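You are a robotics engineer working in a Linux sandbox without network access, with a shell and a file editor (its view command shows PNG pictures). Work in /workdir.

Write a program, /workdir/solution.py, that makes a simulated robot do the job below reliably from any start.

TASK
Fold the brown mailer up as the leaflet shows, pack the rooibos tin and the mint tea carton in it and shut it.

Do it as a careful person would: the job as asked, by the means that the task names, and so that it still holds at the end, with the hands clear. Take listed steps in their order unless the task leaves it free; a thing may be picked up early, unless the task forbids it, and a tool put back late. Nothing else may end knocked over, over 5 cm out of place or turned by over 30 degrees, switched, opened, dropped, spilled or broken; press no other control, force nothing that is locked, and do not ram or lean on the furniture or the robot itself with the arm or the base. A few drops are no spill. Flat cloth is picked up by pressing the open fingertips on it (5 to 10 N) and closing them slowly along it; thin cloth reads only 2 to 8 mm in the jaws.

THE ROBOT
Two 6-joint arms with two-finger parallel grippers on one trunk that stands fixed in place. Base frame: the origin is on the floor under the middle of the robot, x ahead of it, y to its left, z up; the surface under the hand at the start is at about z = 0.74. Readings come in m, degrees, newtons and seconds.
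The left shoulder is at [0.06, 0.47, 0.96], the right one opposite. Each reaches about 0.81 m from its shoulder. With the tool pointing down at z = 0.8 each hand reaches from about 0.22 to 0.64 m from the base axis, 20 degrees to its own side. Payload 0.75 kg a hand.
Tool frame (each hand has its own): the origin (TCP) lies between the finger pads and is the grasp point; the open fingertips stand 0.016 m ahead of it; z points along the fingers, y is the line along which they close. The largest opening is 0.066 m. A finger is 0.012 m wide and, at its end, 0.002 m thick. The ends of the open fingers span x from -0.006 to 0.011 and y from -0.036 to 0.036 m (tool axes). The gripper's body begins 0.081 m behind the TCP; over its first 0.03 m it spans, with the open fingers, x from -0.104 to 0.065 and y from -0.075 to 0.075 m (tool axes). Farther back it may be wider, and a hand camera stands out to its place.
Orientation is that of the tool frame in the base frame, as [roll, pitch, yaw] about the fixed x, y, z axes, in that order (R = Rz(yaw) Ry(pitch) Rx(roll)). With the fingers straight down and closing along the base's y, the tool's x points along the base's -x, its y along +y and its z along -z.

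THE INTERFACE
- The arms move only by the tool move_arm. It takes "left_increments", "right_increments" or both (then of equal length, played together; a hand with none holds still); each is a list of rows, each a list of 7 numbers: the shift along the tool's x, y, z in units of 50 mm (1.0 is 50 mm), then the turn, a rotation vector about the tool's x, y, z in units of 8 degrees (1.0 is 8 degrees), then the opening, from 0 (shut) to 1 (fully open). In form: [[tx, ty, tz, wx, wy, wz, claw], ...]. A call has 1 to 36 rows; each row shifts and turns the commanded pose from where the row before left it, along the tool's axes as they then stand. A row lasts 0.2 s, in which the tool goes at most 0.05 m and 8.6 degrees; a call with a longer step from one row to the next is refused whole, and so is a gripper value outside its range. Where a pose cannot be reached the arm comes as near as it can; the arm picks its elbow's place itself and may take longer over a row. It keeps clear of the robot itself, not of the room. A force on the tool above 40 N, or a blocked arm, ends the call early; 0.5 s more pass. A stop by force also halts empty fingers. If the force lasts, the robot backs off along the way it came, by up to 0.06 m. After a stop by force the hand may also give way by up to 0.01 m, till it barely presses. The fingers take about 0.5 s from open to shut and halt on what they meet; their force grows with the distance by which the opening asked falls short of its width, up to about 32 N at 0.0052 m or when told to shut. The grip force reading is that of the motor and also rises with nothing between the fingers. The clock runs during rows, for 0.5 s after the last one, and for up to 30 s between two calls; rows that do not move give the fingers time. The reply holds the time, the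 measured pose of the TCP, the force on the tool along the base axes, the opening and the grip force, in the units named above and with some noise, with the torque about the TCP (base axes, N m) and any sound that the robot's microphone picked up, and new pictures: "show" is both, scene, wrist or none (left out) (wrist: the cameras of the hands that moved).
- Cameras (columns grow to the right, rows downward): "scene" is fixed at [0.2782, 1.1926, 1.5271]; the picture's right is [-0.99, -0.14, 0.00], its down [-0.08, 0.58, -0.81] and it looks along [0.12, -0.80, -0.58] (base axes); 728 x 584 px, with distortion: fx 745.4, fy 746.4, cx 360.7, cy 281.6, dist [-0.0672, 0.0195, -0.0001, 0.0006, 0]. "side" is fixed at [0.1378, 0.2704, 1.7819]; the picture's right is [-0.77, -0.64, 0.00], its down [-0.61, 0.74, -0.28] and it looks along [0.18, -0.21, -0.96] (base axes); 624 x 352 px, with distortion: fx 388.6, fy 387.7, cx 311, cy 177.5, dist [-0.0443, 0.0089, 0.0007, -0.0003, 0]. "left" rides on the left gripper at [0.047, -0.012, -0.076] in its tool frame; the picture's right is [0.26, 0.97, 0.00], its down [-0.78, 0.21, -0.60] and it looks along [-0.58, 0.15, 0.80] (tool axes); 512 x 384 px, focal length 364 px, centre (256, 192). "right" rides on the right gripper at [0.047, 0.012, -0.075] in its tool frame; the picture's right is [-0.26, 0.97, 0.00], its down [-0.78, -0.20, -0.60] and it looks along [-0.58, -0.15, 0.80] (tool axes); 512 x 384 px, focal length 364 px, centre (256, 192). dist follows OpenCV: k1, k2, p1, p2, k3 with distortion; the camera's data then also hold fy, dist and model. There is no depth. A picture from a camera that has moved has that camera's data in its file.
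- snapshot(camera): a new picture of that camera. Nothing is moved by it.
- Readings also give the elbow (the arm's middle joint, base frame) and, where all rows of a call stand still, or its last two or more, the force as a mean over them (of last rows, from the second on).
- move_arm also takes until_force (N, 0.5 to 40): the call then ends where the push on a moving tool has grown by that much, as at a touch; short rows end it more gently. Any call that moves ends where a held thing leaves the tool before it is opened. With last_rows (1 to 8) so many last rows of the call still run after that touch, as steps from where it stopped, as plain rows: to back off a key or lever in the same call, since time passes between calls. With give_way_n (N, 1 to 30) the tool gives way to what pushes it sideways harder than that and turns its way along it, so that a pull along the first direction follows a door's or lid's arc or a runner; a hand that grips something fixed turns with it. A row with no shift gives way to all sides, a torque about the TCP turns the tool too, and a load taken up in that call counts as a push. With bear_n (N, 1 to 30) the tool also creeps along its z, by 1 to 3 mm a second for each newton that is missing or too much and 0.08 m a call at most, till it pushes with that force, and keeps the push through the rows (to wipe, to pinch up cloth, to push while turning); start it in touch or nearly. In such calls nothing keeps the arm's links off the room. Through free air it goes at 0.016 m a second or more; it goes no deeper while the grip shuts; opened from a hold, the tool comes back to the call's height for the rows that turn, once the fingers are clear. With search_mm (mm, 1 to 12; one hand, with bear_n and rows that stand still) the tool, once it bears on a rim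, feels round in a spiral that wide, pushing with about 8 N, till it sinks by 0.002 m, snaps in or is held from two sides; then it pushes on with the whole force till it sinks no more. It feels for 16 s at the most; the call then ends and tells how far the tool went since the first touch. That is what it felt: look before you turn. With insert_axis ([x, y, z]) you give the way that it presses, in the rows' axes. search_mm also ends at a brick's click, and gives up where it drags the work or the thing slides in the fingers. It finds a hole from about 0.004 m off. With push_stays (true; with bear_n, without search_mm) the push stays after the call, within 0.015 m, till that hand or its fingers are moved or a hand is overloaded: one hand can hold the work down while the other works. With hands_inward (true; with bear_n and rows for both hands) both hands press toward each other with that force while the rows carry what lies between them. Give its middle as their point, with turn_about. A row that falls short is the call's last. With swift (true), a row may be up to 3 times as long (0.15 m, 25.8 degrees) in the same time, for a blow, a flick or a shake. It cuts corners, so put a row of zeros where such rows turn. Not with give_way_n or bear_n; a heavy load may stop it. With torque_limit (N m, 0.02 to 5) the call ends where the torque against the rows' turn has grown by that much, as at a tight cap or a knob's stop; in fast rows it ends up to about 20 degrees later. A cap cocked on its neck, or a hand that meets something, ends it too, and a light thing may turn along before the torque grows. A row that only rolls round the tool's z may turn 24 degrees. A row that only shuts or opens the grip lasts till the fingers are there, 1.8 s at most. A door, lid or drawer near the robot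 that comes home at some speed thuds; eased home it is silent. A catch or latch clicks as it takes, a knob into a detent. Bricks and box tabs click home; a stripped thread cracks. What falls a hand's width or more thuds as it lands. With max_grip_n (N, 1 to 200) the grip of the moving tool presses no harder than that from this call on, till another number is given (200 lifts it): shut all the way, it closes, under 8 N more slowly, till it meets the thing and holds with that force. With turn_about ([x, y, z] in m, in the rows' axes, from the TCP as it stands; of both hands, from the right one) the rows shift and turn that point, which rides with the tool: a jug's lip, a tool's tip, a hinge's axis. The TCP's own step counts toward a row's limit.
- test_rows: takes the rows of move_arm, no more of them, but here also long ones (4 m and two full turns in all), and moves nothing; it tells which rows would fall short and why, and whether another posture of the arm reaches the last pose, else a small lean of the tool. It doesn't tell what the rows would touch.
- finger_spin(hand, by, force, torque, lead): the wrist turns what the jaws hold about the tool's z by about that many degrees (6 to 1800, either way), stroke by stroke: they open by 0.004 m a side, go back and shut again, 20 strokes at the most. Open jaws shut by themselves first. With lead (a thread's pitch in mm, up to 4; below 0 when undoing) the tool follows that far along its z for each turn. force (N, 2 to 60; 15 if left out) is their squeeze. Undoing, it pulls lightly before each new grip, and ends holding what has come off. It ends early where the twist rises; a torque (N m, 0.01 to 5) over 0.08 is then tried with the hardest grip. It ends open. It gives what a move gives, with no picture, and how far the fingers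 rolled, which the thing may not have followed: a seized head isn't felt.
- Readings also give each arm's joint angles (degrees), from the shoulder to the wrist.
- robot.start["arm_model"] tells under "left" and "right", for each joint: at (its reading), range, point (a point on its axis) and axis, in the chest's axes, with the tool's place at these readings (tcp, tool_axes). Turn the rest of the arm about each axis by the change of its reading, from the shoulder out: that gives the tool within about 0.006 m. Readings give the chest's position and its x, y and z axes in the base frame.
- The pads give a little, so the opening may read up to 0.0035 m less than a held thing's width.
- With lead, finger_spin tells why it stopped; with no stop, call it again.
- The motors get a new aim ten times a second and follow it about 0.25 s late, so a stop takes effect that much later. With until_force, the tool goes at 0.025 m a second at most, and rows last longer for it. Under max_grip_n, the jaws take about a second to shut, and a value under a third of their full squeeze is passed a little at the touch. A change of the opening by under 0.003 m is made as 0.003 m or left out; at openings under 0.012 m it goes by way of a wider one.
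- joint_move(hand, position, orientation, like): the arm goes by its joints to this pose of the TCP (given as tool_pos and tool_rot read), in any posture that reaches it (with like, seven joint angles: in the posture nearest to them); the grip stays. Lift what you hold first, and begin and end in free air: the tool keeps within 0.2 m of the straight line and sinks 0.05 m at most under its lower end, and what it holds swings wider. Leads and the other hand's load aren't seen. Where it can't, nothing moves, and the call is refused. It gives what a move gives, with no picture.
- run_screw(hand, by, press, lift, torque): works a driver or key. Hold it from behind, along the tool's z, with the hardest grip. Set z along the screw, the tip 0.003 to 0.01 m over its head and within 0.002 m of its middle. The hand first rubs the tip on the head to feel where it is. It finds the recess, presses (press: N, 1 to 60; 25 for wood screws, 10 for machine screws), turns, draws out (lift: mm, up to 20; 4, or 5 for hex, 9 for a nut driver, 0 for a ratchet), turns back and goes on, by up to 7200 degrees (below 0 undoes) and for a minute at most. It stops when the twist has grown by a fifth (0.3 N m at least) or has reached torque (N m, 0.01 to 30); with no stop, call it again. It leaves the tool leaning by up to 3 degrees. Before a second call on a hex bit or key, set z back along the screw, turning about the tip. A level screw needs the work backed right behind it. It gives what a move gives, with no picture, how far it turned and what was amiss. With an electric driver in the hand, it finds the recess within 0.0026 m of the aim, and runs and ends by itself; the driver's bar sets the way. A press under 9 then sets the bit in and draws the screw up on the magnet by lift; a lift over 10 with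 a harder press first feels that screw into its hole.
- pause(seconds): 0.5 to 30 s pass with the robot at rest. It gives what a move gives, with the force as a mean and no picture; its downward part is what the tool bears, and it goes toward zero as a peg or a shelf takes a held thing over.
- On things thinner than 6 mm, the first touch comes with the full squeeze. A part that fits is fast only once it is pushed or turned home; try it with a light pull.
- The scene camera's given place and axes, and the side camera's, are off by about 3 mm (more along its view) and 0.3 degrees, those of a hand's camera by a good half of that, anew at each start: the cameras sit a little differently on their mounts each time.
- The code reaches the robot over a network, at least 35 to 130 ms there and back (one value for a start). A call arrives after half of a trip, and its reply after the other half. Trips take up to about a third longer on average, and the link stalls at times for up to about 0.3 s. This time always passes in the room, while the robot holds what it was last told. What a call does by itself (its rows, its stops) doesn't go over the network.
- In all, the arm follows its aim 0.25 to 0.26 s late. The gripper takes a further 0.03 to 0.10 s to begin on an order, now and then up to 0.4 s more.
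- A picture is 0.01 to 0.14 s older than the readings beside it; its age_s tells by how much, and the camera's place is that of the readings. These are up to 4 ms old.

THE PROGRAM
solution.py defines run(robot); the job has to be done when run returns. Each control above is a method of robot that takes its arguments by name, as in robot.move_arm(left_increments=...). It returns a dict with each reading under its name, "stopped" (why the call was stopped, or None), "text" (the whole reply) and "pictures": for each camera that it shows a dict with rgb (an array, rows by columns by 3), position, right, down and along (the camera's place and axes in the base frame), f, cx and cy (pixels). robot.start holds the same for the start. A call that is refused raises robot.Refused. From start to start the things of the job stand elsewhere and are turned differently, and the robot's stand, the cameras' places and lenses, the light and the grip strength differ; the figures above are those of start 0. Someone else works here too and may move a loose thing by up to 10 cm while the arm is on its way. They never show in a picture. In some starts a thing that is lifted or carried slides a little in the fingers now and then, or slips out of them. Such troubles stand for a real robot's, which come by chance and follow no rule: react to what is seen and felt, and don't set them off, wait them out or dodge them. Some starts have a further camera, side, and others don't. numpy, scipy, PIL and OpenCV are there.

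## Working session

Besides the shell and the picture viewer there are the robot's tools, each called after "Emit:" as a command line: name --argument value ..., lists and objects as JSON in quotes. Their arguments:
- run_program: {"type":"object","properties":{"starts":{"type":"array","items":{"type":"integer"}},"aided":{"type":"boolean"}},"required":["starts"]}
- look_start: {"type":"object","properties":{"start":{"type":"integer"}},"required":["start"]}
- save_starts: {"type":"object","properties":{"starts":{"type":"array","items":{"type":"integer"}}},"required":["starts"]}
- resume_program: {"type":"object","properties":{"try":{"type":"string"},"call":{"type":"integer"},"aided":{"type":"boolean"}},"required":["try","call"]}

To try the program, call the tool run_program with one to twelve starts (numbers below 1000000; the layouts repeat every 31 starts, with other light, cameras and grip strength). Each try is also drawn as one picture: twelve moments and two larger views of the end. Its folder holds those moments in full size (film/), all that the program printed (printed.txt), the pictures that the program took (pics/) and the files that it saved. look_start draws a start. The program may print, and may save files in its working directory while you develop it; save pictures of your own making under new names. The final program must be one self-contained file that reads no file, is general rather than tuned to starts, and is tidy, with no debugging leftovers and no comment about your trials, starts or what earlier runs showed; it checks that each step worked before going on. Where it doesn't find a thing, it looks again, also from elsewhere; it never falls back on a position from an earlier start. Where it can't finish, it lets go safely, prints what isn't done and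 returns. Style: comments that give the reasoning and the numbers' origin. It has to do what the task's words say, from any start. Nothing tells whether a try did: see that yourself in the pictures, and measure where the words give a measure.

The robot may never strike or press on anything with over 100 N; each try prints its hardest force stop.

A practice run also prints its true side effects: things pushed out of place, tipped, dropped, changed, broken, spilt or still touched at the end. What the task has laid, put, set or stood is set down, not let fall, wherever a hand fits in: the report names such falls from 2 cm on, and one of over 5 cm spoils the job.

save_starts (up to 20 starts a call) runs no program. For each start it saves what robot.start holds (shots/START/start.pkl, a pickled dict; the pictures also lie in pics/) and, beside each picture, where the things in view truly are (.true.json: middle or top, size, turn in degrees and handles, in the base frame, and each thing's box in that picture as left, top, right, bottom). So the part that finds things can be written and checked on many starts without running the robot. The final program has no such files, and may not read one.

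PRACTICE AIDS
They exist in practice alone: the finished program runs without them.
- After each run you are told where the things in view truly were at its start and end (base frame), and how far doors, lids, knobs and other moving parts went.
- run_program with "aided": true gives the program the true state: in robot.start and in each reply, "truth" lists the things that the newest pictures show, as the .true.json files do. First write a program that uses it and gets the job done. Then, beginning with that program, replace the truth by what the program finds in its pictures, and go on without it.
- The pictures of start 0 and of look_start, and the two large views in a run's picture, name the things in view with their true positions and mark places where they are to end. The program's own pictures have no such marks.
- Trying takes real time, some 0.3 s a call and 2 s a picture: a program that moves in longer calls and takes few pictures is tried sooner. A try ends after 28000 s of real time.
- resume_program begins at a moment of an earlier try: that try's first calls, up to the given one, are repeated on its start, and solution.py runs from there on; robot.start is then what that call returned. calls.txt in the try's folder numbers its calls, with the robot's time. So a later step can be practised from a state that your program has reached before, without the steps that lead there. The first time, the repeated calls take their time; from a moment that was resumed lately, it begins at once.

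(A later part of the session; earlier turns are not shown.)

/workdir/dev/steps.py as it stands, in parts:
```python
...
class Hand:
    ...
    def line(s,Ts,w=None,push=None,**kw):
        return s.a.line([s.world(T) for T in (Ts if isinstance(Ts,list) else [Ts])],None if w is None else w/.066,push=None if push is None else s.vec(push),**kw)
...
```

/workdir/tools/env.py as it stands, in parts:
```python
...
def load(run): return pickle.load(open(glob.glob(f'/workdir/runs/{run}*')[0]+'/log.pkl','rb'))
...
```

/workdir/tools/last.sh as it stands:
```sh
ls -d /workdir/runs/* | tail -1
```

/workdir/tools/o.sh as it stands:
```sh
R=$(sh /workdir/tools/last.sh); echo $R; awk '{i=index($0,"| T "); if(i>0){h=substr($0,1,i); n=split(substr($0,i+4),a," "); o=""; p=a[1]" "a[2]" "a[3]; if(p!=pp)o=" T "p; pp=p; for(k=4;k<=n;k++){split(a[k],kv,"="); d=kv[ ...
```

```bash
cd /workdir && cat dev/sight.py; ls runs | tail -8; ls runs/038_start18 runs/038_start18/pics | head -60
```

```text
from scipy.ndimage import map_coordinates
TABLE=0.74
FLAPS=[n for n in PANELS if n!='base']
def sign(h): return 1 if h=='left' else -1
def nudge(T,x): return T@pose(x[:3],cv2.Rodrigues(np.asarray(x[3:6],float))[0])
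def apply(T,P): return np.asarray(P,float)@T[:3,:3].T+T[:3,3]
def inv(T): return pose(-T[:3,:3].T@T[:3,3],T[:3,:3].T)
MOUNT={h:pose([.0471,-.0124*sign(h),-.0752],frame([-.5768,.1528*sign(h),.8025],x=[.256*sign(h),.9667,0])) for h in SIDES}
def lens(pic,Q):
    """Pixels (array indices) of points given in the camera's own frame."""
    z=np.maximum(Q[...,2],1e-3); x=Q[...,0]/z; y=Q[...,1]/z
    if 'dist' in pic:
        k1,k2,p1,p2,k3=pic['dist']; r=np.minimum(x*x+y*y,2); g=1+k1*r+k2*r*r+k3*r**3
        x,y=x*g+2*p1*x*y+p2*(r+2*x*x),y*g+p1*(r+2*y*y)+2*p2*x*y
    return np.stack([x*pic['f']+pic['cx']-.5,y*pic.get('fy',pic['f'])+pic['cy']-.5],-1)
def sample(img,u): return map_coordinates(img,[u[...,1],u[...,0]],order=1,cval=np.nan)
def fold(angles):
    """Pose of every panel (flat card coordinates in m, z = 0 mid-card) in the box frame."""
    T={'base':pose([0,0,THICK/2],np.eye(3))}
    for n,a in zip(FLAPS,angles):
        parent,p,ax,_=PANELS[n]; p=np.array([*p,0])/1e3; R=cv2.Rodrigues(np.array([*ax,0.])*a)[0]
        T[n]=T[parent]@pose(p-R@p,R)
    return T
def chain_of(n): return [] if n=='base' else [n]+chain_of(PANELS[n][0])
OUTLINE={n:np.c_[np.array(v[3],float)/1e3,np.zeros(len(v[3]))] for n,v in PANELS.items()}
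def _edges():
    rows=[]
    inside=lambda n,q:cv2.pointPolygonTest(np.float32(PANELS[n][3]),(float(q[0]),float(q[1])),False)>=0
    for k,n in enumerate(PANELS):
        for hole,poly in [(False,PANELS[n][3])]+([(True,s) for s in SLOTS] if n=='base' else []):
            p=np.array(poly,float); turn=np.sign(cv2.contourArea(np.float32(p),True))*(-1 if hole else 1)
            for a,c in zip(p,np.roll(p,-1,0)):
                L=np.linalg.norm(c-a)
                if L<3.5: continue
                t=(c-a)/L; out=np.array([t[1],-t[0]])*turn; m=max(1,int(L/4))
                for u in (np.arange(m)+.5)/m:
                    q=a+u*(c-a); nb=[o for o in PANELS if o!=n and inside(o,q+.7*out)]
                    crease=-1 if not nb else FLAPS.index(n if PANELS[n][0]==nb[0] else nb[0]) if (PANELS[n][0]==nb[0] or PANELS[nb[0]][0]==n) else -2
                    if crease>-2: rows.append((k,crease,*q/1e3,0,*t,0,*out,0))
    return np.array(rows)
EDGES=_edges()
MOVES=np.array([[f in chain_of(n) for f in FLAPS] for n in PANELS])
def _halfplanes(n):
    p=cv2.convexHull(np.float32(PANELS[n][3]))[:,0].astype(float)/1e3; t=np.roll(p,-1,0)-p; N=np.c_[t[:,1],-t[:,0]]/np.linalg.norm(t,axis=1)[:,None]
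    return N,(N*p).sum(1)
SIDES_OF={n:_halfplanes(n) for n in PANELS}
def first_hit(T,eye,P,skip=None,margin=0.):
    """For rays from eye through P: the nearest panel's index (-1: none) and how far along (1 = at P)."""
    best=np.full(len(P),np.inf); which=np.full(len(P),-1)
    for k,n in enumerate(PANELS):
        I=inv(T[n]); e=apply(I,eye); d=apply(I,P)-e; N,c=SIDES_OF[n]
        t=(np.sign(e[2])*THICK/2-e[2])/np.where(abs(d[:,2])<1e-9,1e-9,d[:,2])
        ok=(t>0)&(t<best)&(((e[:2]+t[:,None]*d[:,:2])@N.T-c).max(1)<margin)
        if skip is not None: ok&=skip!=k
        best[ok]=t[ok]; which[ok]=k
    return which,best
FINGER=np.array([[(-1.7,33,16.4),(7.8,33,16.4)],[(-1.7,33,16.4),(-18.2,37.5,-30)],[(7.8,36.3,16.4),(17.4,55.6,-30)]])/1e3
class View:
    """One picture, with the joint angles it was taken at and its colours made ready."""
    def __init__(s,name,pic,q=None,width=None):
        s.name,s.pic,s.q,s.width=name,pic,q,width
        L=np.log(cv2.GaussianBlur(pic['rgb'].astype(np.float32),(0,0),0.7)+4)
        s.light=L[...,1]; s.red=L[...,0]-L[...,1]; s.blue=L[...,2]-L[...,1]
        s.soft=cv2.GaussianBlur(np.dstack([s.red,s.blue]),(0,0),1.0)
    def balance(s,table):
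        """Labels: +1 card, -1 table, 0 anything else."""
        r,b=s.soft[...,0]-table[0],s.soft[...,1]-table[1]
        s.card=(r>.19)&(r<.6)&(b<-.08)&(b>-.6)&(s.light>np.log(30))
        s.green=(abs(r)<.085)&(abs(b)<.07)&(s.light>np.log(40))
        s.label=s.card.astype(np.float32)-s.green
    def table_tint(s):
        m=(s.soft[...,0]<-.02)&(s.soft[...,0]>-.32)&(s.soft[...,0]+s.soft[...,1]<-.18)&(s.soft[...,0]+s.soft[...,1]>-.4)&(s.light>np.log(70))
        return np.median(s.soft[m],0) if m.mean()>.03 else None
class World:
    CAM={'left':slice(6,12),'right':slice(18,24),'scene':slice(24,30),'side':slice(30,36)}
    OFF={'left':slice(0,6),'right':slice(12,18)}
    BOX=slice(36,39); HINGE=slice(39,55); N=55
    def __init__(s,chains):
        s.chain=chains; s.x=np.zeros(s.N); s.tint={}
        arm=list(np.radians([1.5,1.5,1.5,3,3,3]))+[.0012,.0012,.002]+[.003]*3; fixed=[.003,.003,.006]+[.006]*3
        s.P=np.diag(np.array(arm*2+fixed*2+[.1,.1,.5]+[1e-4]*16)**2)
    def box(s,x=None):
        x=(s.x if x is None else x)[s.BOX]; return pose([x[0],x[1],TABLE],rv([0,0,1],np.degrees(x[2])))
    def panels(s,x=None):
        x=s.x if x is None else x; B=s.box(x); return {n:B@T for n,T in fold(x[s.HINGE]).items()}
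    def angle(s,n): return np.degrees(s.x[s.HINGE][FLAPS.index(n)])
    def reset(s,i,sigma,value=None):
        if value is not None: s.x[i]=value
        s.P[i,:]=0; s.P[:,i]=0; s.P[i,i]=sigma**2
    def expect(s,sigma=10,**deg):
        for n,a in deg.items(): s.reset(39+FLAPS.index(n),np.radians(sigma),None if a is None else np.radians(a))
    def loosen(s,m=.005,deg=2):
        i=np.arange(36,39); s.P[i,i]+=np.array([m,m,np.radians(deg)])**2
    def view(s,name,pic,q=None,width=None):
        v=View(name,pic,q,width)
        if name not in s.tint:
            t=v.table_tint()
            if t is not None: s.tint[name]=t
        v.balance(s.tint.get(name,(-.14,-.12))); return v
    def camera(s,v,x=None):
        x=s.x if x is None else x
        if v.name in SIDES: T=s.chain[v.name].fk(v.q+x[s.OFF[v.name]])@MOUNT[v.name]
        else: T=pose(v.pic['position'],frame(v.pic['along'],x=v.pic['right']))
        return nudge(T,x[s.CAM[v.name]])
    def hand_mask(s,v,scale=1,grow=8):
        """Where the camera's own fingers are in its picture."""
        H,W=v.light.shape; m=np.zeros((H//scale,W//scale),np.uint8)
        if v.name in SIDES:
            I=inv(nudge(MOUNT[v.name],s.x[s.CAM[v.name]])); p=np.vstack([FINGER.reshape(-1,3),[[.023,.038,-.055],[-.027,.04,-.055],[.023,.066,-.055]]])
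            for k in (1,-1):
                u=lens(v.pic,apply(I,(p-[0,.033-v.width/2,0])*[1,k,1])); u=cv2.convexHull(np.int32(u/scale))
                cv2.fillPoly(m,[u],1); cv2.polylines(m,[u],True,1,max(1,2*grow//scale))
        return m>0
    def silhouette(s,v,x,scale):
        H,W=v.light.shape; m=np.zeros((H//scale,W//scale),np.uint8); I=inv(s.camera(v,x))
        for n,T in s.panels(x).items():
            Q=apply(I@T,OUTLINE[n])
            if Q[:,2].max()>.02:
                Q[:,2]=np.maximum(Q[:,2],.02); cv2.fillPoly(m,[np.int32(((lens(v.pic,Q)+.5)/scale-.5)*8)],1,8,3)
        return m
    def coarse(s,views,rounds=8,n=100,scale=4):
        """Cross-entropy search within the present uncertainty for the best cover of the card-coloured pixels."""
        labels=[cv2.resize(v.label,None,fx=1/scale,fy=1/scale,interpolation=cv2.INTER_AREA)*~s.hand_mask(v,scale) for v in views]
        L=np.linalg.cholesky(s.P+1e-14*np.eye(s.N)); rng=np.random.default_rng(0)
        J=np.vstack([s.jacobian(v,s.x,*s.edges(v,s.x,False)[:4]) for v in views])@L
        _,sv,V=np.linalg.svd(J/np.sqrt(max(len(J),1)),full_matrices=False); V=V[sv>1.5]
        if not len(V): return s.x.copy()
        A=L@V.T; score=lambda y:sum((s.silhouette(v,s.x+A@y,scale)*l).sum() for v,l in zip(views,labels))-8*y@y
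        mean=np.zeros(len(V)); C=np.eye(len(V))*1.5; best=(score(mean),mean)
        for _ in range(rounds):
            Y=rng.multivariate_normal(mean,C,n); f=np.array([score(y) for y in Y]); top=Y[np.argsort(-f)[:n//8]]
            if f.max()>best[0]: best=(f.max(),top[0])
            C=.35*C+.65*(top-top.mean(0)).T@(top-top.mean(0))/len(top)+.3*np.outer(top.mean(0)-mean,top.mean(0)-mean); mean=top.mean(0)
        return s.x+A@(mean if score(mean)>best[0] else best[1])
    def edges(s,v,x,hide=True):
        """The card's edges that the view should show: points, panel, pixel and outward normal in the picture."""
        C=s.camera(v,x); I=inv(C); T=s.panels(x); eye=C[:3,3]; M=np.array(list(T.values()))
        k=EDGES[:,0].astype(int); crease=EDGES[:,1].astype(int); R=M[k,:3,:3]
        P,t,o=(np.einsum('nij,nj->ni',R,EDGES[:,i:i+3]) for i in (2,5,8)); P+=M[k,:3,3]
        ray=eye-P; ray/=np.linalg.norm(ray,axis=1)[:,None]; facing=(R[:,:,2]*ray).sum(1); P+=R[:,:,2]*(np.sign(facing)*THICK/2)[:,None]
        Q=apply(I,P); u=lens(v.pic,Q); H,W=v.light.shape
        ok=(Q[:,2]>.03)&(u>4).all(1)&(u<[W-5,H-5]).all(1)&(abs(facing)>.17)&((crease<0)|(abs(x[s.HINGE][crease])>.6))
        ok[ok]&=~s.hand_mask(v)[u[ok,1].astype(int),u[ok,0].astype(int)]
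        if hide: ok[ok]&=first_hit(T,eye,P[ok],k[ok],-.0005)[1]>1-.004/Q[ok,2]
        P,k,u,t,o=P[ok],k[ok],u[ok],t[ok],o[ok]
        dt=lens(v.pic,apply(I,P+t*1e-4))-u; n=np.c_[dt[:,1],-dt[:,0]]/(np.linalg.norm(dt,axis=1)[:,None]+1e-12)
        n*=np.sign(((lens(v.pic,apply(I,P+o*1e-4))-u)*n).sum(1))[:,None]
        return P,k,u,n,crease[ok]
    def jacobian(s,v,x,P,k,u,n):
        """How far each edge point moves along its normal (pixels) for a change of each unknown."""
        C=s.camera(v,x); Q=apply(inv(C),P); J=np.zeros((len(P),s.N))
        g=np.stack([((lens(v.pic,Q+e*1e-6)-u)*n).sum(1)/1e-6 for e in np.eye(3)],1)@C[:3,:3].T
        turn=lambda axis,point:(np.cross(axis,P-point)*g).sum(1)
        J[:,s.CAM[v.name]]=-np.c_[g@C[:3,:3],np.stack([turn(a,C[:3,3]) for a in C[:3,:3].T],1)]
        if v.name in SIDES:
            _,A,O=s.chain[v.name].fk(v.q+x[s.OFF[v.name]],True); J[:,s.OFF[v.name]]=-np.stack([turn(a,o) for a,o in zip(A[3:].T,O)],1)
        J[:,s.BOX]=np.c_[g[:,:2],turn([0,0,1],s.box(x)[:3,3])]; T=s.panels(x)
        for i,f in enumerate(FLAPS):
            _,p,ax,_=PANELS[f]; J[:,39+i]=turn(T[f][:3,:3]@[*ax,0],apply(T[f],[p[0]/1e3,p[1]/1e3,0]))*MOVES[k,i]
        return J
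    def search(s,v,u,n,reach):
        """Offset along each normal to the place where an even card face ends, and whether one was found."""
        d=np.arange(-reach-4,reach+2.1,.5); q=u[:,None]+d[None,:,None]*n[:,None]; t=np.c_[n[:,1],-n[:,0]][:,None]
        line=lambda img:(sample(img,q-1.5*t)+sample(img,q)+sample(img,q+1.5*t))/3
        L,R,card=line(v.light),line(v.red),line(v.card.astype(np.float32)); i=np.arange(8,len(d)-4); d=d[i]
        g=(abs(L[:,i-2]-L[:,i+2])+2*np.maximum(R[:,i-2]-R[:,i+2],0))*card[:,i-6]*np.exp(-(abs(L[:,i-8]-L[:,i-4])/.12)**2)
        step=np.nan_to_num(np.hypot(L[:,i-1]-L[:,i+1],R[:,i-1]-R[:,i+1])); g=np.nan_to_num(g)
        peak=np.zeros_like(g,bool); peak[:,1:-1]=(step[:,1:-1]>=step[:,:-2])&(step[:,1:-1]>step[:,2:])
        j=(np.minimum(g,.4)*peak*np.exp(-.5*(d/reach)**2)).argmax(1); r=np.arange(len(j)); ok=peak[r,j]&(g[r,j]>.09); j=np.clip(j,1,len(d)-2)
        a,b,c=step[r,j-1],step[r,j],step[r,j+1]
        return d[j]+.25*np.clip((a-c)/(a-2*b+c-1e-9),-2,2),ok
    def update(s,views,x=None,reaches=(12,7,4,3)):
        """Iterated Kalman update from the edges. Each picture gets its own small pose error, so none is trusted too far."""
        x=(s.x if x is None else x).copy(); m=len(views); N=s.N+6*m; z=np.r_[x,np.zeros(6*m)]; z0=np.r_[s.x,np.zeros(6*m)]
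        I0=np.zeros((N,N)); I0[:s.N,:s.N]=np.linalg.inv(s.P); I0[s.N:,s.N:]=np.diag(np.tile([.0004]*3+[.0012]*3,m)**-2.)
        for reach in reaches:
            Js,es,info=[],[],[]
            for i,v in enumerate(views):
                P,k,u,n,_=s.edges(v,z[:s.N]); J=np.zeros((len(P),N)); J[:,:s.N]=s.jacobian(v,z[:s.N],P,k,u,n); J[:,s.N+6*i:s.N+6*i+6]=J[:,s.CAM[v.name]]
                own=J[:,s.N:]@z[s.N:]; e,ok=s.search(v,u+n*own[:,None],n,reach); Js.append(J[ok]); es.append(e[ok]); info.append((k,ok))
            J,e=np.vstack(Js),np.concatenate(es); dz=np.zeros(N); tol=reach/3.5
            for _ in range(10):
                w=1/(1+((e-J@dz)/tol)**2)**2/max(tol,1.2)**2; A=I0+J.T@(J*w[:,None]); dz=np.linalg.solve(A,J.T@(w*e)-I0@(z-z0))
            z+=dz
        good=abs(e-J@dz)<1.3; k=np.concatenate([k for k,_ in info]); hit=np.concatenate([k[ok] for k,ok in info])[good]
        s.seen={n:((hit==i).sum(),(k==i).sum()) for i,n in enumerate(PANELS)}
        return z[:s.N],np.linalg.inv(A)[:s.N,:s.N],len(hit),len(k)
    def look(s,views,wide=False):
        fits=[s.update(views)]
        if wide or fits[0][2]<.7*fits[0][3]: fits.append(s.update(views,s.coarse(views)))
        x,P,good,total=max(fits,key=lambda f:f[2])
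        if good>=max(20,.4*total): s.x,s.P=x,P
        return good,total
    def mount_from_fingers(s,v):
        """The open fingers' edges are fixed to the tool, so they show how the camera sits on it."""
        S=np.concatenate([FINGER+[0,v.width/2-.033,0],(FINGER+[0,v.width/2-.033,0])*[1,-1,1]]); i=s.CAM[v.name]; grey=np.exp(v.light)
        P=(S[:,None,0]+np.linspace(.15,.8,8)[None,:,None]*(S[:,None,1]-S[:,None,0])).reshape(-1,3); t=np.repeat(S[:,1]-S[:,0],8,0)
        mid=np.repeat([[.001,.041,-.005],[.001,-.041,-.005]],24,0)
        pix=lambda m,P:lens(v.pic,apply(inv(nudge(MOUNT[v.name],m)),P))
        m=s.x[i].copy()
        for reach in (14,5):
            u=pix(m,P); dt=pix(m,P+t*1e-3)-u; n=np.c_[dt[:,1],-dt[:,0]]/np.linalg.norm(dt,axis=1)[:,None]; n*=np.sign(((u-pix(m,mid))*n).sum(1))[:,None]
            d=np.arange(-reach,reach,.25); q=u[:,None]+d[None,:,None]*n[:,None]
            g=np.nan_to_num(sample(grey,q+.7*n[:,None])-sample(grey,q-.7*n[:,None]))*(sample(grey,q-3*n[:,None])<90); ok=g.max(1)>8; e=d[g.argmax(1)][ok]
            J=np.zeros((ok.sum(),s.N)); J[:,i]=np.stack([((pix(m+1e-6*a,P)-u)*n).sum(1)/1e-6 for a in np.eye(6)],1)[ok]
            e=e+J[:,i]@(m-s.x[i]); w=np.ones(len(e))
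            for _ in range(6):
                C=np.linalg.inv(np.linalg.inv(s.P)+J.T@(J*w[:,None])/2**2); dx=C@(J.T@(w*e))/2**2; w=1/(1+((e-J@dx)/1.5)**2)**2
            m=s.x[i]+dx[i]
        s.x,s.P=s.x+dx,C
    def plan_view(s,v,z,res):
        X,Y=np.meshgrid(np.arange(-.15,.95,res),np.arange(-.75,.75,res),indexing='ij'); Q=apply(inv(s.camera(v)),np.stack([X,Y,X*0+z],-1))
        u=lens(v.pic,Q).astype(np.float32); u[Q[...,2]<.03]=-9
        return cv2.remap(v.label*~s.hand_mask(v),u[...,0],u[...,1],cv2.INTER_LINEAR)
    def find_blank(s,views,res=.005):
        """Search the whole table for the flat blank; returns the share of its area that fits."""
        L=sum(s.plan_view(v,TABLE+THICK,res) for v in views).clip(-1,1).astype(np.float32); best=(-1,)
        for yaw in np.arange(-75,76,3):
            m=np.zeros((131,131),np.uint8)
            for p in OUTLINE.values(): cv2.fillPoly(m,[np.int32((p@rv([0,0,1],yaw).T/res+65)[:,1::-1]*8)],1,8,3)
            t=2.*m-cv2.dilate(m,np.ones((13,13),np.uint8)); _,f,_,(j,i)=cv2.minMaxLoc(cv2.matchTemplate(L,np.float32(t),cv2.TM_CCORR))
            best=max(best,(f/abs(t).sum(),-.15+(i+65)*res,-.75+(j+65)*res,np.radians(yaw)))
        for i,a,sg in zip(range(36,39),best[1:],(.015,.015,.06)): s.reset(i,sg,a)
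        return best[0]
031_start18
032_start18
033_start18
034_start18
035_start18
036_start18
037_start18
038_start18
runs/038_start18:
calls.txt
film
film.png
log.pkl
out.txt
pics
printed.txt
solution.py

runs/038_start18/pics:
142_right.json
142_right.png
142_scene.json
142_scene.png
143_left.json
143_left.png
143_scene.json
143_scene.png
144_left.json
144_left.png
144_scene.json
144_scene.png
145_right.json
145_right.png
145_scene.json
145_scene.png
146_right.json
146_right.png
146_scene.json
146_scene.png
147_right.json
147_right.png
147_scene.json
147_scene.png
148_right.json
148_right.png
148_scene.json
148_scene.png
149_right.json
149_right.png
149_scene.json
149_scene.png
150_right.json
150_right.png
150_scene.json
150_scene.png
151_right.json
151_right.png
151_scene.json
151_scene.png
152_right.json
152_right.png
152_scene.json
152_scene.png
153_right.json
153_right.png
153_scene.json
153_scene.png
```

```bash
cd /workdir
sh tools/o.sh 40; cat runs/037_start18/out.txt | tail -22 | cut -c1-260; python3 - <<'E'
import pickle,glob,json
L=pickle.load(open('/workdir/runs/037_start18/log.pkl','rb'))
for l in L:
    if l['n']==99:
        for t in l['r']['truth']:
            if 'brown' in t['name']: print({k:v for k,v in t.items() if k!='box'})
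        print(l['r']['text'][:1500])
E
```

```text
/workdir/runs/038_start18
   CLOSE lift: hands 4
#100 lift l -9 41 61 e 5 0 2 F 2 -2 -5 w0 | T 410 3 0 TILT1 back=81 bearL=98 bearR=90 fearL=98 fearR=90 front=83 innerR=119 outerR=90 topR=60
#101 away l -12 141 119 e 2 -1 0 F 8 -8 -3 w0 | TILT2 topR=62 wingL=3
#102 ease r -10 -94 44 e 5 1 7 F 0 -1 9 w9 | T 409 3 0 TILT3
#103 down8 r -10 -95 44 e 0 -2 0 F 3 5 -2 w9 | T 410 1 0 TILT2
#104 down16 r -10 -98 41 e 0 -4 -2 F 6 5 15 w9 | T 410 0 0 TILT5
#105 down22 r -16 -103 28 e -6 -9 -15 F 2 4 11 w9 | T 406 -8 -1 TILT2
#106 down28 r -20 -108 20 e -10 -14 -24 F 1 2 11 w9 | T 404 -13 -1
#107 more r -20 -108 20 e -10 -14 -24 F 3 4 15 w9 | T 403 -14 -1 TILT1
#108 more r -20 -108 20 e -10 -15 -24 F 4 5 14 w8 | TILT1
#109 unload r -20 -110 20 e 0 -1 0 F -5 -5 5 w8 | TILT1
#110 open r -19 -110 19 e 1 -2 -1 F -3 -2 4 w41 | T 403 -30 0 innerR=102 outerR=88 topR=43
#89 over r -12 -202 52 e 3 1 1 F -6 -5 4 w66 | T 409 -1 -1 back=80 bearL=98 bearR=99 fearL=98 fearR=99 front=84
    look [(39, 50)] [408.2  -0.9  -0.8]
    est front=84 back=81 lid=3 fearL=92 bearL=99 wingL=3 fearR=100 bearR=98
#90 feel r -15 -197 20 e 0 -3 -1 F -9 -15 8 w66 | T 409 -1 -1 back=80 bearL=98 bearR=99 fearL=98 fearR=99 front=84 wingL=3
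    edge at [-0.9 -1.2 -0.9]
#91 pry r -15 -160 79 e 0 5 2 F 0 0 -6 w66 | T 410 1 0 back=80 bearL=98 bearR=99 fearL=98 fearR=99 front=84 innerR=20
#92 free r -14 -199 77 e 1 1 0 F 8 6 -4 w66 | T 410 1 0 back=80 bearL=98 bearR=99 fearL=98 fearR=99 front=84 innerR=20
    look [(59, 72)] [408.5  -0.   -0.4]
    est front=84 back=80 lid=3 fearL=93 bearL=99 wingL=3 fearR=100 bearR=99 topR=4 innerR=15
#93 under r -11 -234 20 e 2 -2 1 F -8 -7 5 w0 | T 409 1 0 back=80 bearL=98 bearR=99 fearL=98 fearR=99 front=84 innerR=18 wingL=3
#94 roll2 r -10 -185 91 e 3 -1 -1 F 0 -3 -7 w0 | T 409 1 0 back=80 bearL=98 bearR=99 fearL=98 fearR=99 front=84 innerR=38 outerR=27 topR=10
#95 roll4 r -16 -114 115 e 3 -1 2 F -7 -7 4 w24 | T 409 1 0 back=80 bearL=98 bearR=99 fearL=98 fearR=99 front=84 innerR=38 outerR=73 topR=10
#96 roll6 r -11 -82 78 e 4 -1 3 F -7 -9 3 w55 | T 409 2 0 back=80 bearL=98 bearR=100 fearL=98 fearR=106 front=83 innerR=67 outerR=92 topR=21
   CLOSE roll8: hands 6
#97 roll8 r -10 -83 49 e 5 1 4 F -7 -8 4 w33 | T 409 2 0 back=80 bearL=98 bearR=92 fearL=98 fearR=94 front=83 innerR=126 outerR=91 topR=15
   CLOSE roll10: hands 3
#98 roll10 r -10 -92 45 e 5 2 8 F -5 -5 8 w10 | T 409 3 0 back=81 bearL=98 bearR=90 fearL=98 fearR=90 front=83 innerR=123 outerR=90 topR=54
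   CLOSE pinch: hands 5
#99 pinch r -10 -93 44 e 5 2 7 F 7 7 13 w8 | T 409 3 0 back=81 bearL=98 bearR=90 fearL=98 fearR=90 front=83 innerR=121 outerR=90 topR=59
   CLOSE off: hands 5
#100 off r -14 -94 117 e 1 1 1 F 0 1 -6 w40 | T 409 3 0 back=81 bearL=98 bearR=87 fearL=98 fearR=89 front=83 innerR=70 outerR=51 topR=31
#101 watch r 0 -250 119 e 0 0 -1 F 10 3 -4 w66 | T 409 3 0 back=81 bearL=98 bearR=87 fearL=98 fearR=89 front=83 innerR=70 topR=31 wingL=3
{'name': 'brown mailer', 'centre': [0.409, 0.003, 0.741], 'size': [0.196, 0.113, 0.003], 'yaw': -90.0, 'tilt': 0, 'foot_top_z': [0.74, 0.743]}
{'name': 'brown mailer inside', 'top': [0.413, 0.003, 0.743], 'size': [0.152, 0.086], 'yaw': -90.0}
{'name': 'brown mailer right inner wall', 'centre': [0.409, -0.089, 0.777], 'handles': [[0.409, -0.089, 0.754]], 'moves': 'turns', 'axis': [-1.0, 0.0, 0.0], 'pivot': [0.409, -0.089, 0.808], 'now': 120.7, 'shut_open': [90.0, 0.0]}
{'name': 'brown mailer right outer wall', 'centre': [0.409, -0.095, 0.773], 'moves': 'turns', 'axis': [-1.0, 0.0, 0.0], 'pivot': [0.409, -0.096, 0.741], 'now': 90.4, 'shut_open': [90.0, 0.0]}
{'name': 'brown mailer right wall top', 'centre': [0.409, -0.092, 0.806], 'moves': 'turns', 'axis': [-1.0, 0.0, 0.0], 'pivot': [0.409, -0.095, 0.804], 'now': 58.8, 'shut_open': [90.0, 0.0]}
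{'name': 'brown mailer right front ear', 'centre': [0.374, -0.092, 0.774], 'handles': [[0.394, -0.092, 0.773]], 'moves': 'turns', 'axis': [-0.12, 0.0, 0.99], 'pivot': [0.349, -0.092, 0.773], 'now': 89.9, 'shut_open': [90.0, 0.0]}
{'name': 'brown mailer right back ear', 'centre': [0.446, -0.092, 0.775], 'handles': [[0.426, -0.092, 0.774]], 'moves': 'turns', 'axis': [-0.16, 0.0, -0.99], 'pivot': [0.471, -0.092, 0.773], 'now': 89.9, 'shut_open': [90.0, 0.0]}
{'name': 'brown mailer left front ear', 'centre': [0.374, 0.094, 0.774], 'handles': [[0.394, 0.091, 0.773]], 'moves': 'turns', 'axis': [0.12, 0.0, -0.99], 'pivot': [0.349, 0.098, 0.774], 'now': 98.4, 'shut_open': [90.0, 0.0]}
{'name': 'brown mailer front wall', 'centre': [0.349, 0.003, 0.772], 'moves': 'turns', 'axis': [0.0, 1.0, 0.0], 'pivot': [0.353, 0.003, 0.741], 'now': 83.2, 'shut_open': [90.0, 0.0]}
{'name': 'brown mailer left back ear', 'centre': [0.446, 0.094, 0.775], 'handles': [[0.427, 0.091, 0.774]], 'moves': 'turns', 'axis': [0.16, 0.0, 0.99], 'pivot': [0.471, 0.097, 0.773], 'now': 98.3, 'shut_open': [90.0, 0.0]}
{'name': 'brown mailer left outer wall', 'centre': [0.41, 0.133, 0.742], 'moves': 'turns', 'axis': [1.0, 0.0, 0.0], 'pivot': [0.41, 0.101, 0.741], 'now': 0.7, 'shut_open': [90.0, 0.0]}
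{'name': 'brown mailer back wall', 'centre': [0.471, 0.003, 0.773], 'moves': 'turns', 'axis': [0.0, -1.0, 0.0], 'pivot': [0.466, 0.003, 0.741], 'now': 81.0, 'shut_open': [90.0, 0.0]}
{'name': 'brown mailer right lid wing', 'centre': [0.484, -0.108, 0.858], 'handles': [[0.486, -0.131, 0.87]], 'moves': 'turns', 'axis': [-0.16, 0.0, -0.99], 'pivot': [0.484, -0.085, 0.856], 'now': 0.1, 'shut_open': [90.0, 0.0]}
{'name': 'brown mailer lid', 'centre': [0.485, 0.002, 0.858], 'moves': 'turns', 'axis': [0.0, -1.0, 0.0], 'pivot': [0.476, 0.002, 0.804], 'now': -0.3, 'shut_open': [90.0, 0.0]}
clock: 309.1
left_tool_pos: [0.3983, 0.0504, 0.7585]
left_tool_rot: [168.3, 0.4, -2.3]
left_contact_force: [4.3, -3.4, 25.1]
left_mean force: [3.85, -3.6, 24.21]
left_moment: [-0.06, -0.14, 0.04]
left_gripper_width: 0.0
left_grasp_force: 25.8
left_joint angles: [48.0, 47.2, 0.0, 76.5, 11.2, 48.6, -141.1]
left_elbow: [0.2341, 0.276, 1.1199]
right_tool_pos: [0.3997, -0.0934, 0.7862]
right_tool_rot: [-174.1, 0.8, -4.4]
right_contact_force: [6.7, 6.6, 13.0]
right_mean force: [7.04, 5.64, 13.71]
right_moment: [-0.75, 0.07, 0.13]
right_gripper_width: 0.0083
right_grasp_force: 33.3
right_joint angles: [46.3, 40.8, 0.0, 82.2, 5.4, 53.0, -132.4]
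right_elbow: [0.2269, -0.2957, 1.1479]
right joints allow a turn about the tool's z of: [300.0, -40.0]
chest position: [-0.0004, 0.0001, 0.96]
chest axes: [[1.0, 0.0, 0.0004], [0.0, 1.0, 0.0], [-0.0004, 0.0, 1.0]]
```

```bash
cd /workdir && python3 tools/pics.py 95:r,96:r,97:r,98:r,99:r,100:r 3 1 037
```

```text
(no output)
```

View /workdir/tmp/v.png

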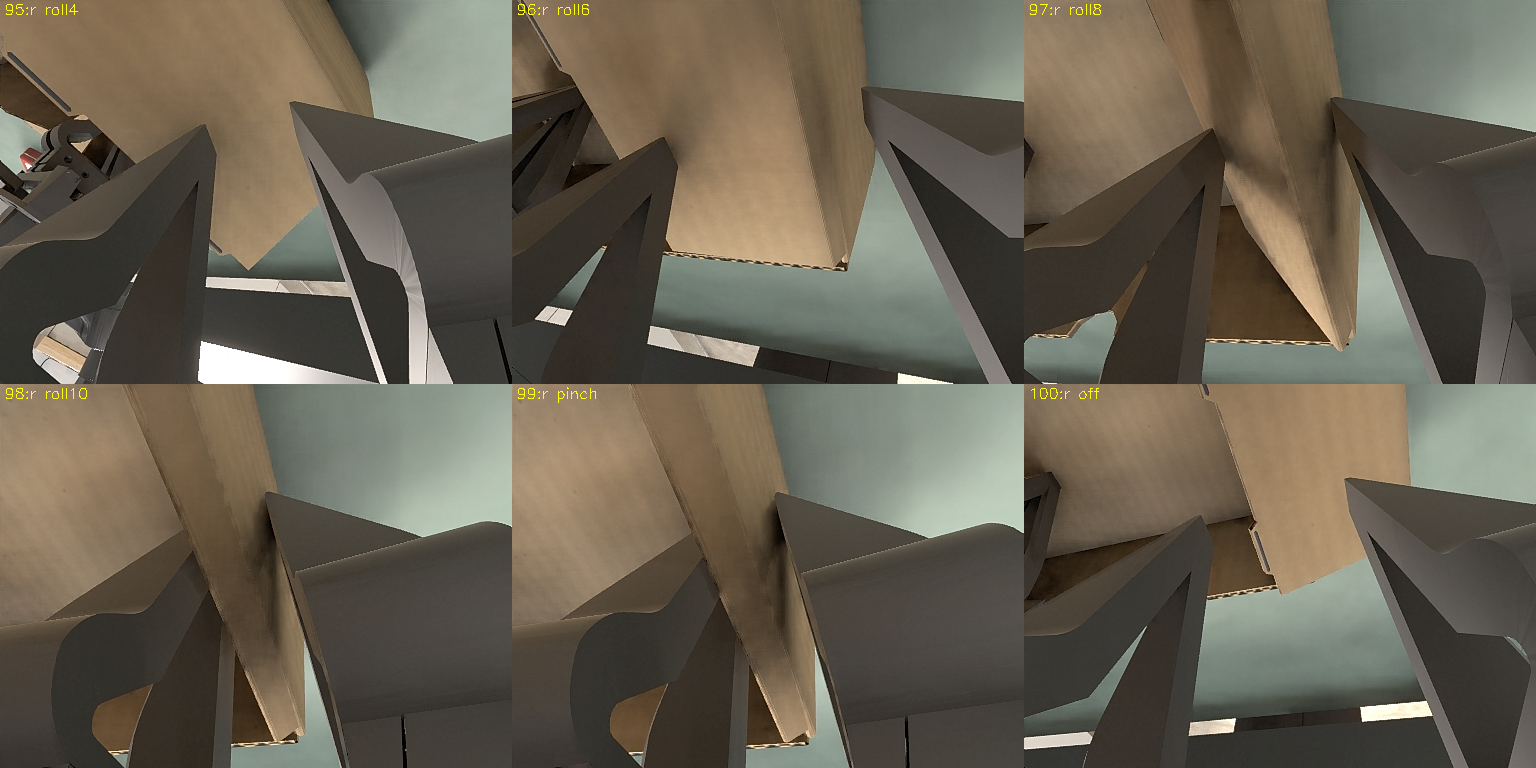

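```bash
cd /workdir && cat > tmp/z.py <<'E'
import pickle,cv2,numpy as np
L={l['n']:l for l in pickle.load(open('/workdir/runs/037_start18/log.pkl','rb'))}
def crop(n,c,x,y,w=90,h=90,z=5,g=.6):
    im=L[n]['r']['pictures'][c]['rgb'][...,::-1]; im=cv2.getRectSubPix(np.ascontiguousarray(im),(w,h),(x,y))
    return cv2.resize((255*(im/255.)**g).astype(np.uint8),None,fx=z,fy=z,interpolation=cv2.INTER_CUBIC)
a=[crop(95,'right',45,80),crop(100,'right',238,165),crop(96,'right',45,45)]
full=lambda n,c:cv2.resize((255*(L[n]['r']['pictures'][c]['rgb'][...,::-1]/255.)**.6).astype(np.uint8),(450,338))
b=[full(90,'right'),full(91,'right'),full(94,'right')]
cv2.imwrite('tmp/v.png',np.vstack([np.hstack(a),np.hstack(b)]))
E
python3 tmp/z.py
```

```text
(no output)
```

View /workdir/tmp/v.png

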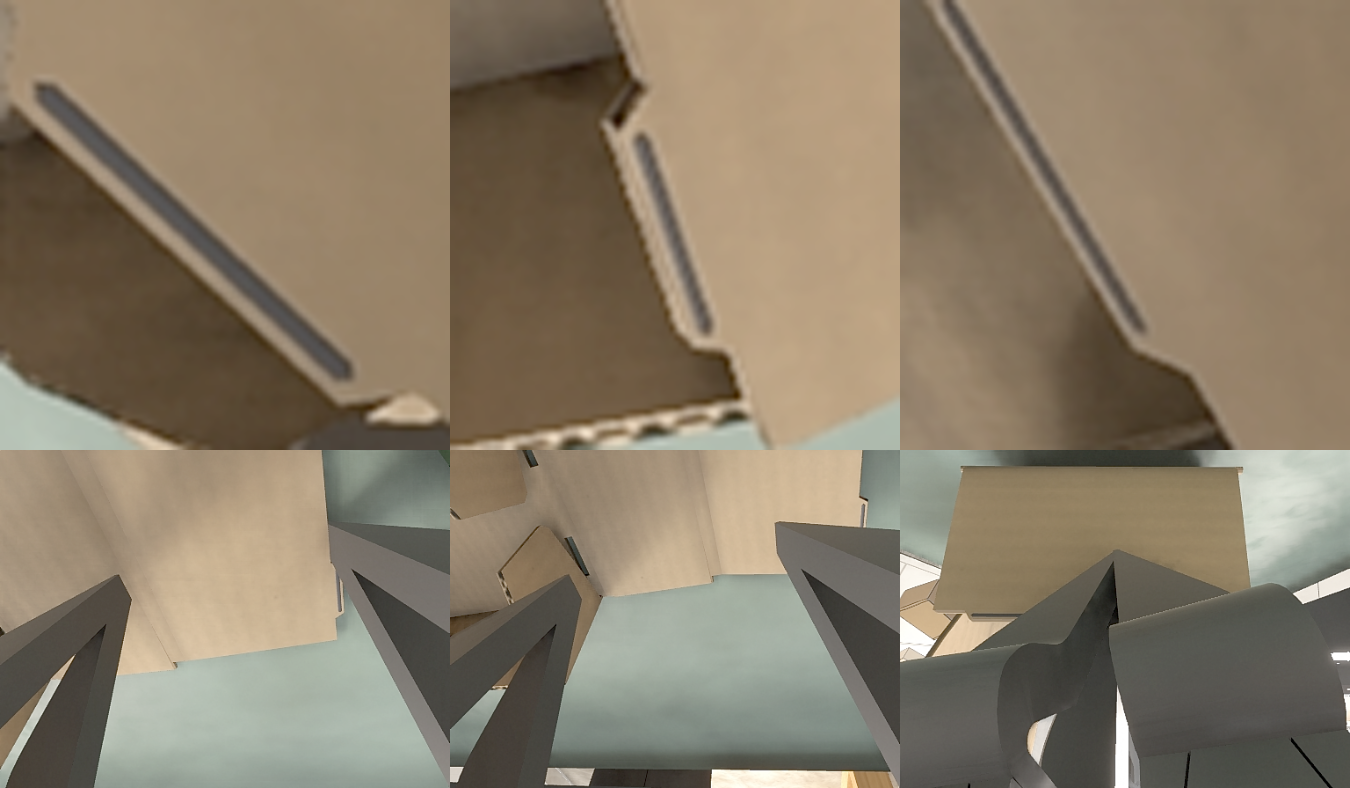

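```bash
cd /workdir && cat tmp/hull.py | head -60; cat tmp/c1.py | head -40
```

```text
exec(open('/workdir/tools/env.py').read())
def world_at(l,st):
    W=World({h:Chain(start(st%31)['arm_model'][h]) for h in SIDES}); W.__dict__.update(pickle.loads(l['state'])['w']); return W
L=[l for l in load('013') if l['tag']=='hull' and l['r']['pictures']]; W=world_at(L[0],23); print(len(L),L[0]['r']['pictures'].keys())
g=np.mgrid[-120:81:1.5,-90:91:1.5,-200:25:1.5]; shape=g.shape[1:]; P=g.reshape(3,-1).T/1e3
ims=[]
for name,sel in (('open',L[:22]),('shut',L[22:])):
    out=np.zeros(len(P),np.uint8)
    for l in sel:
        r=l['r']; T=W.chain['right'].fk(W.chain['right'].ik(read_pose(r,'right'),read_q(r,'right'))+W.x[W.OFF['right']])
        v=views_of(W,r,['left'])[0]; bg=(np.exp(v.light)>95)|((v.card|v.green)&(np.exp(v.light)>70))
        bg=cv2.erode(bg.astype(np.uint8),np.ones((2,2),np.uint8))>0
        Q=apply(inv(W.camera(v))@T,P); u=np.round(lens(v.pic,Q)).astype(int); ok=(Q[:,2]>.02)&(u>=0).all(1)&(u<[512,384]).all(1)
        out[ok]+=bg[u[ok,1],u[ok,0]]
        if len(ims)<8 and l['n']%2==0 and name=='open': ims.append((255*(v.pic['rgb'][...,::-1]/255.)**.55).astype(np.uint8))
    np.save(f'tmp/hull_{name}.npy',(out<1).reshape(shape))
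rowsI=[]
for name in ('open','shut'):
    H=np.load(f'tmp/hull_{name}.npy'); tiles=[]
    for ax,(a0,lab) in ((1,(-120,'x')),(0,(-90,'y'))):
        im=H.sum(ax).T.astype(float); im=(255-np.clip(im*4+60*(im>0),0,255)).astype(np.uint8); im=cv2.cvtColor(cv2.resize(im,None,fx=3,fy=3,interpolation=0),cv2.COLOR_GRAY2BGR)
        for t in range(-200,100,20):
            c=int((t-a0)*2+1.5); cv2.line(im,(c,0),(c,999),(0,0,255) if t==0 else (255,180,100)); cv2.putText(im,f'{t}',(c,10),0,.35,(0,0,255))
            c=int((t+200)*2+1.5); cv2.line(im,(0,c),(999,c),(0,0,255) if t==0 else (255,180,100)); cv2.putText(im,f'{t}',(0,c),0,.35,(0,0,255))
        tiles.append(im)
    rowsI.append(np.hstack(tiles))
A=np.hstack(rowsI); mont(ims,4,'tmp/a.png',A.shape[1]//4); B=cv2.imread('tmp/a.png'); cv2.imwrite('tmp/m.png',np.vstack([A[:,:B.shape[1]],B]))
exec(open('/workdir/tools/env.py').read()); exec(open('/workdir/tools/clr.py').read()); exec(open('/workdir/dev/steps.py').read())
B=pose([.41,0,TABLE]); ims=[]; Hd=mirror(ROLL_HOLD())
for i,k in enumerate(ROLL):
    T=roll_pose(*k); w=k[4]/1e3; S=state(front=86,back=86,fearL=90,bearL=90,fearR=90,bearR=90,outerR=90,topR=90,innerR=90,outerL=k[0],topL=k[1]/2,innerL=k[1]/2)
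    report('left',T,w,S,B,(Hd,.02),tag=f'{k[:2]}',n=5)
    if i in(0,3,5,6,8,10): ims.append(render(S,[(T,w),(Hd,.02)],az=180,el=8,centre=(0,.09,.1),size=380,span=.45))
S=state(front=86,back=86,fear=90,bear=90,outerR=90,topR=90,innerR=90,outerL=90,topL=45,innerL=45)
report('right',Hd,.02,S,B,n=8)
sheet(ims,cols=3)
```

```bash
cd /workdir && python3 - <<'E'
import numpy as np,cv2
rows=[]
for name in ('open','shut'):
    H=np.load(f'tmp/hull_{name}.npy'); tiles=[]
    for ax,a0 in ((1,-120),(0,-90)):
        im=H.sum(ax).T.astype(float); im=(255-np.clip(im*4+60*(im>0),0,255)).astype(np.uint8); im=cv2.cvtColor(cv2.resize(im,None,fx=3,fy=3,interpolation=0),cv2.COLOR_GRAY2BGR)
        for t in range(-200,100,20):
            c=int((t-a0)*2+1.5); cv2.line(im,(c,0),(c,999),(0,0,255) if t==0 else (255,180,100)); cv2.putText(im,f'{t}',(c,10),0,.35,(0,0,255))
            c=int((t+200)*2+1.5); cv2.line(im,(0,c),(999,c),(0,0,255) if t==0 else (255,180,100)); cv2.putText(im,f'{t}',(0,c),0,.35,(0,0,255))
        tiles.append(im)
    rows.append(np.hstack(tiles))
cv2.imwrite('tmp/v.png',np.hstack(rows))
E
```

```text
(no output)
```

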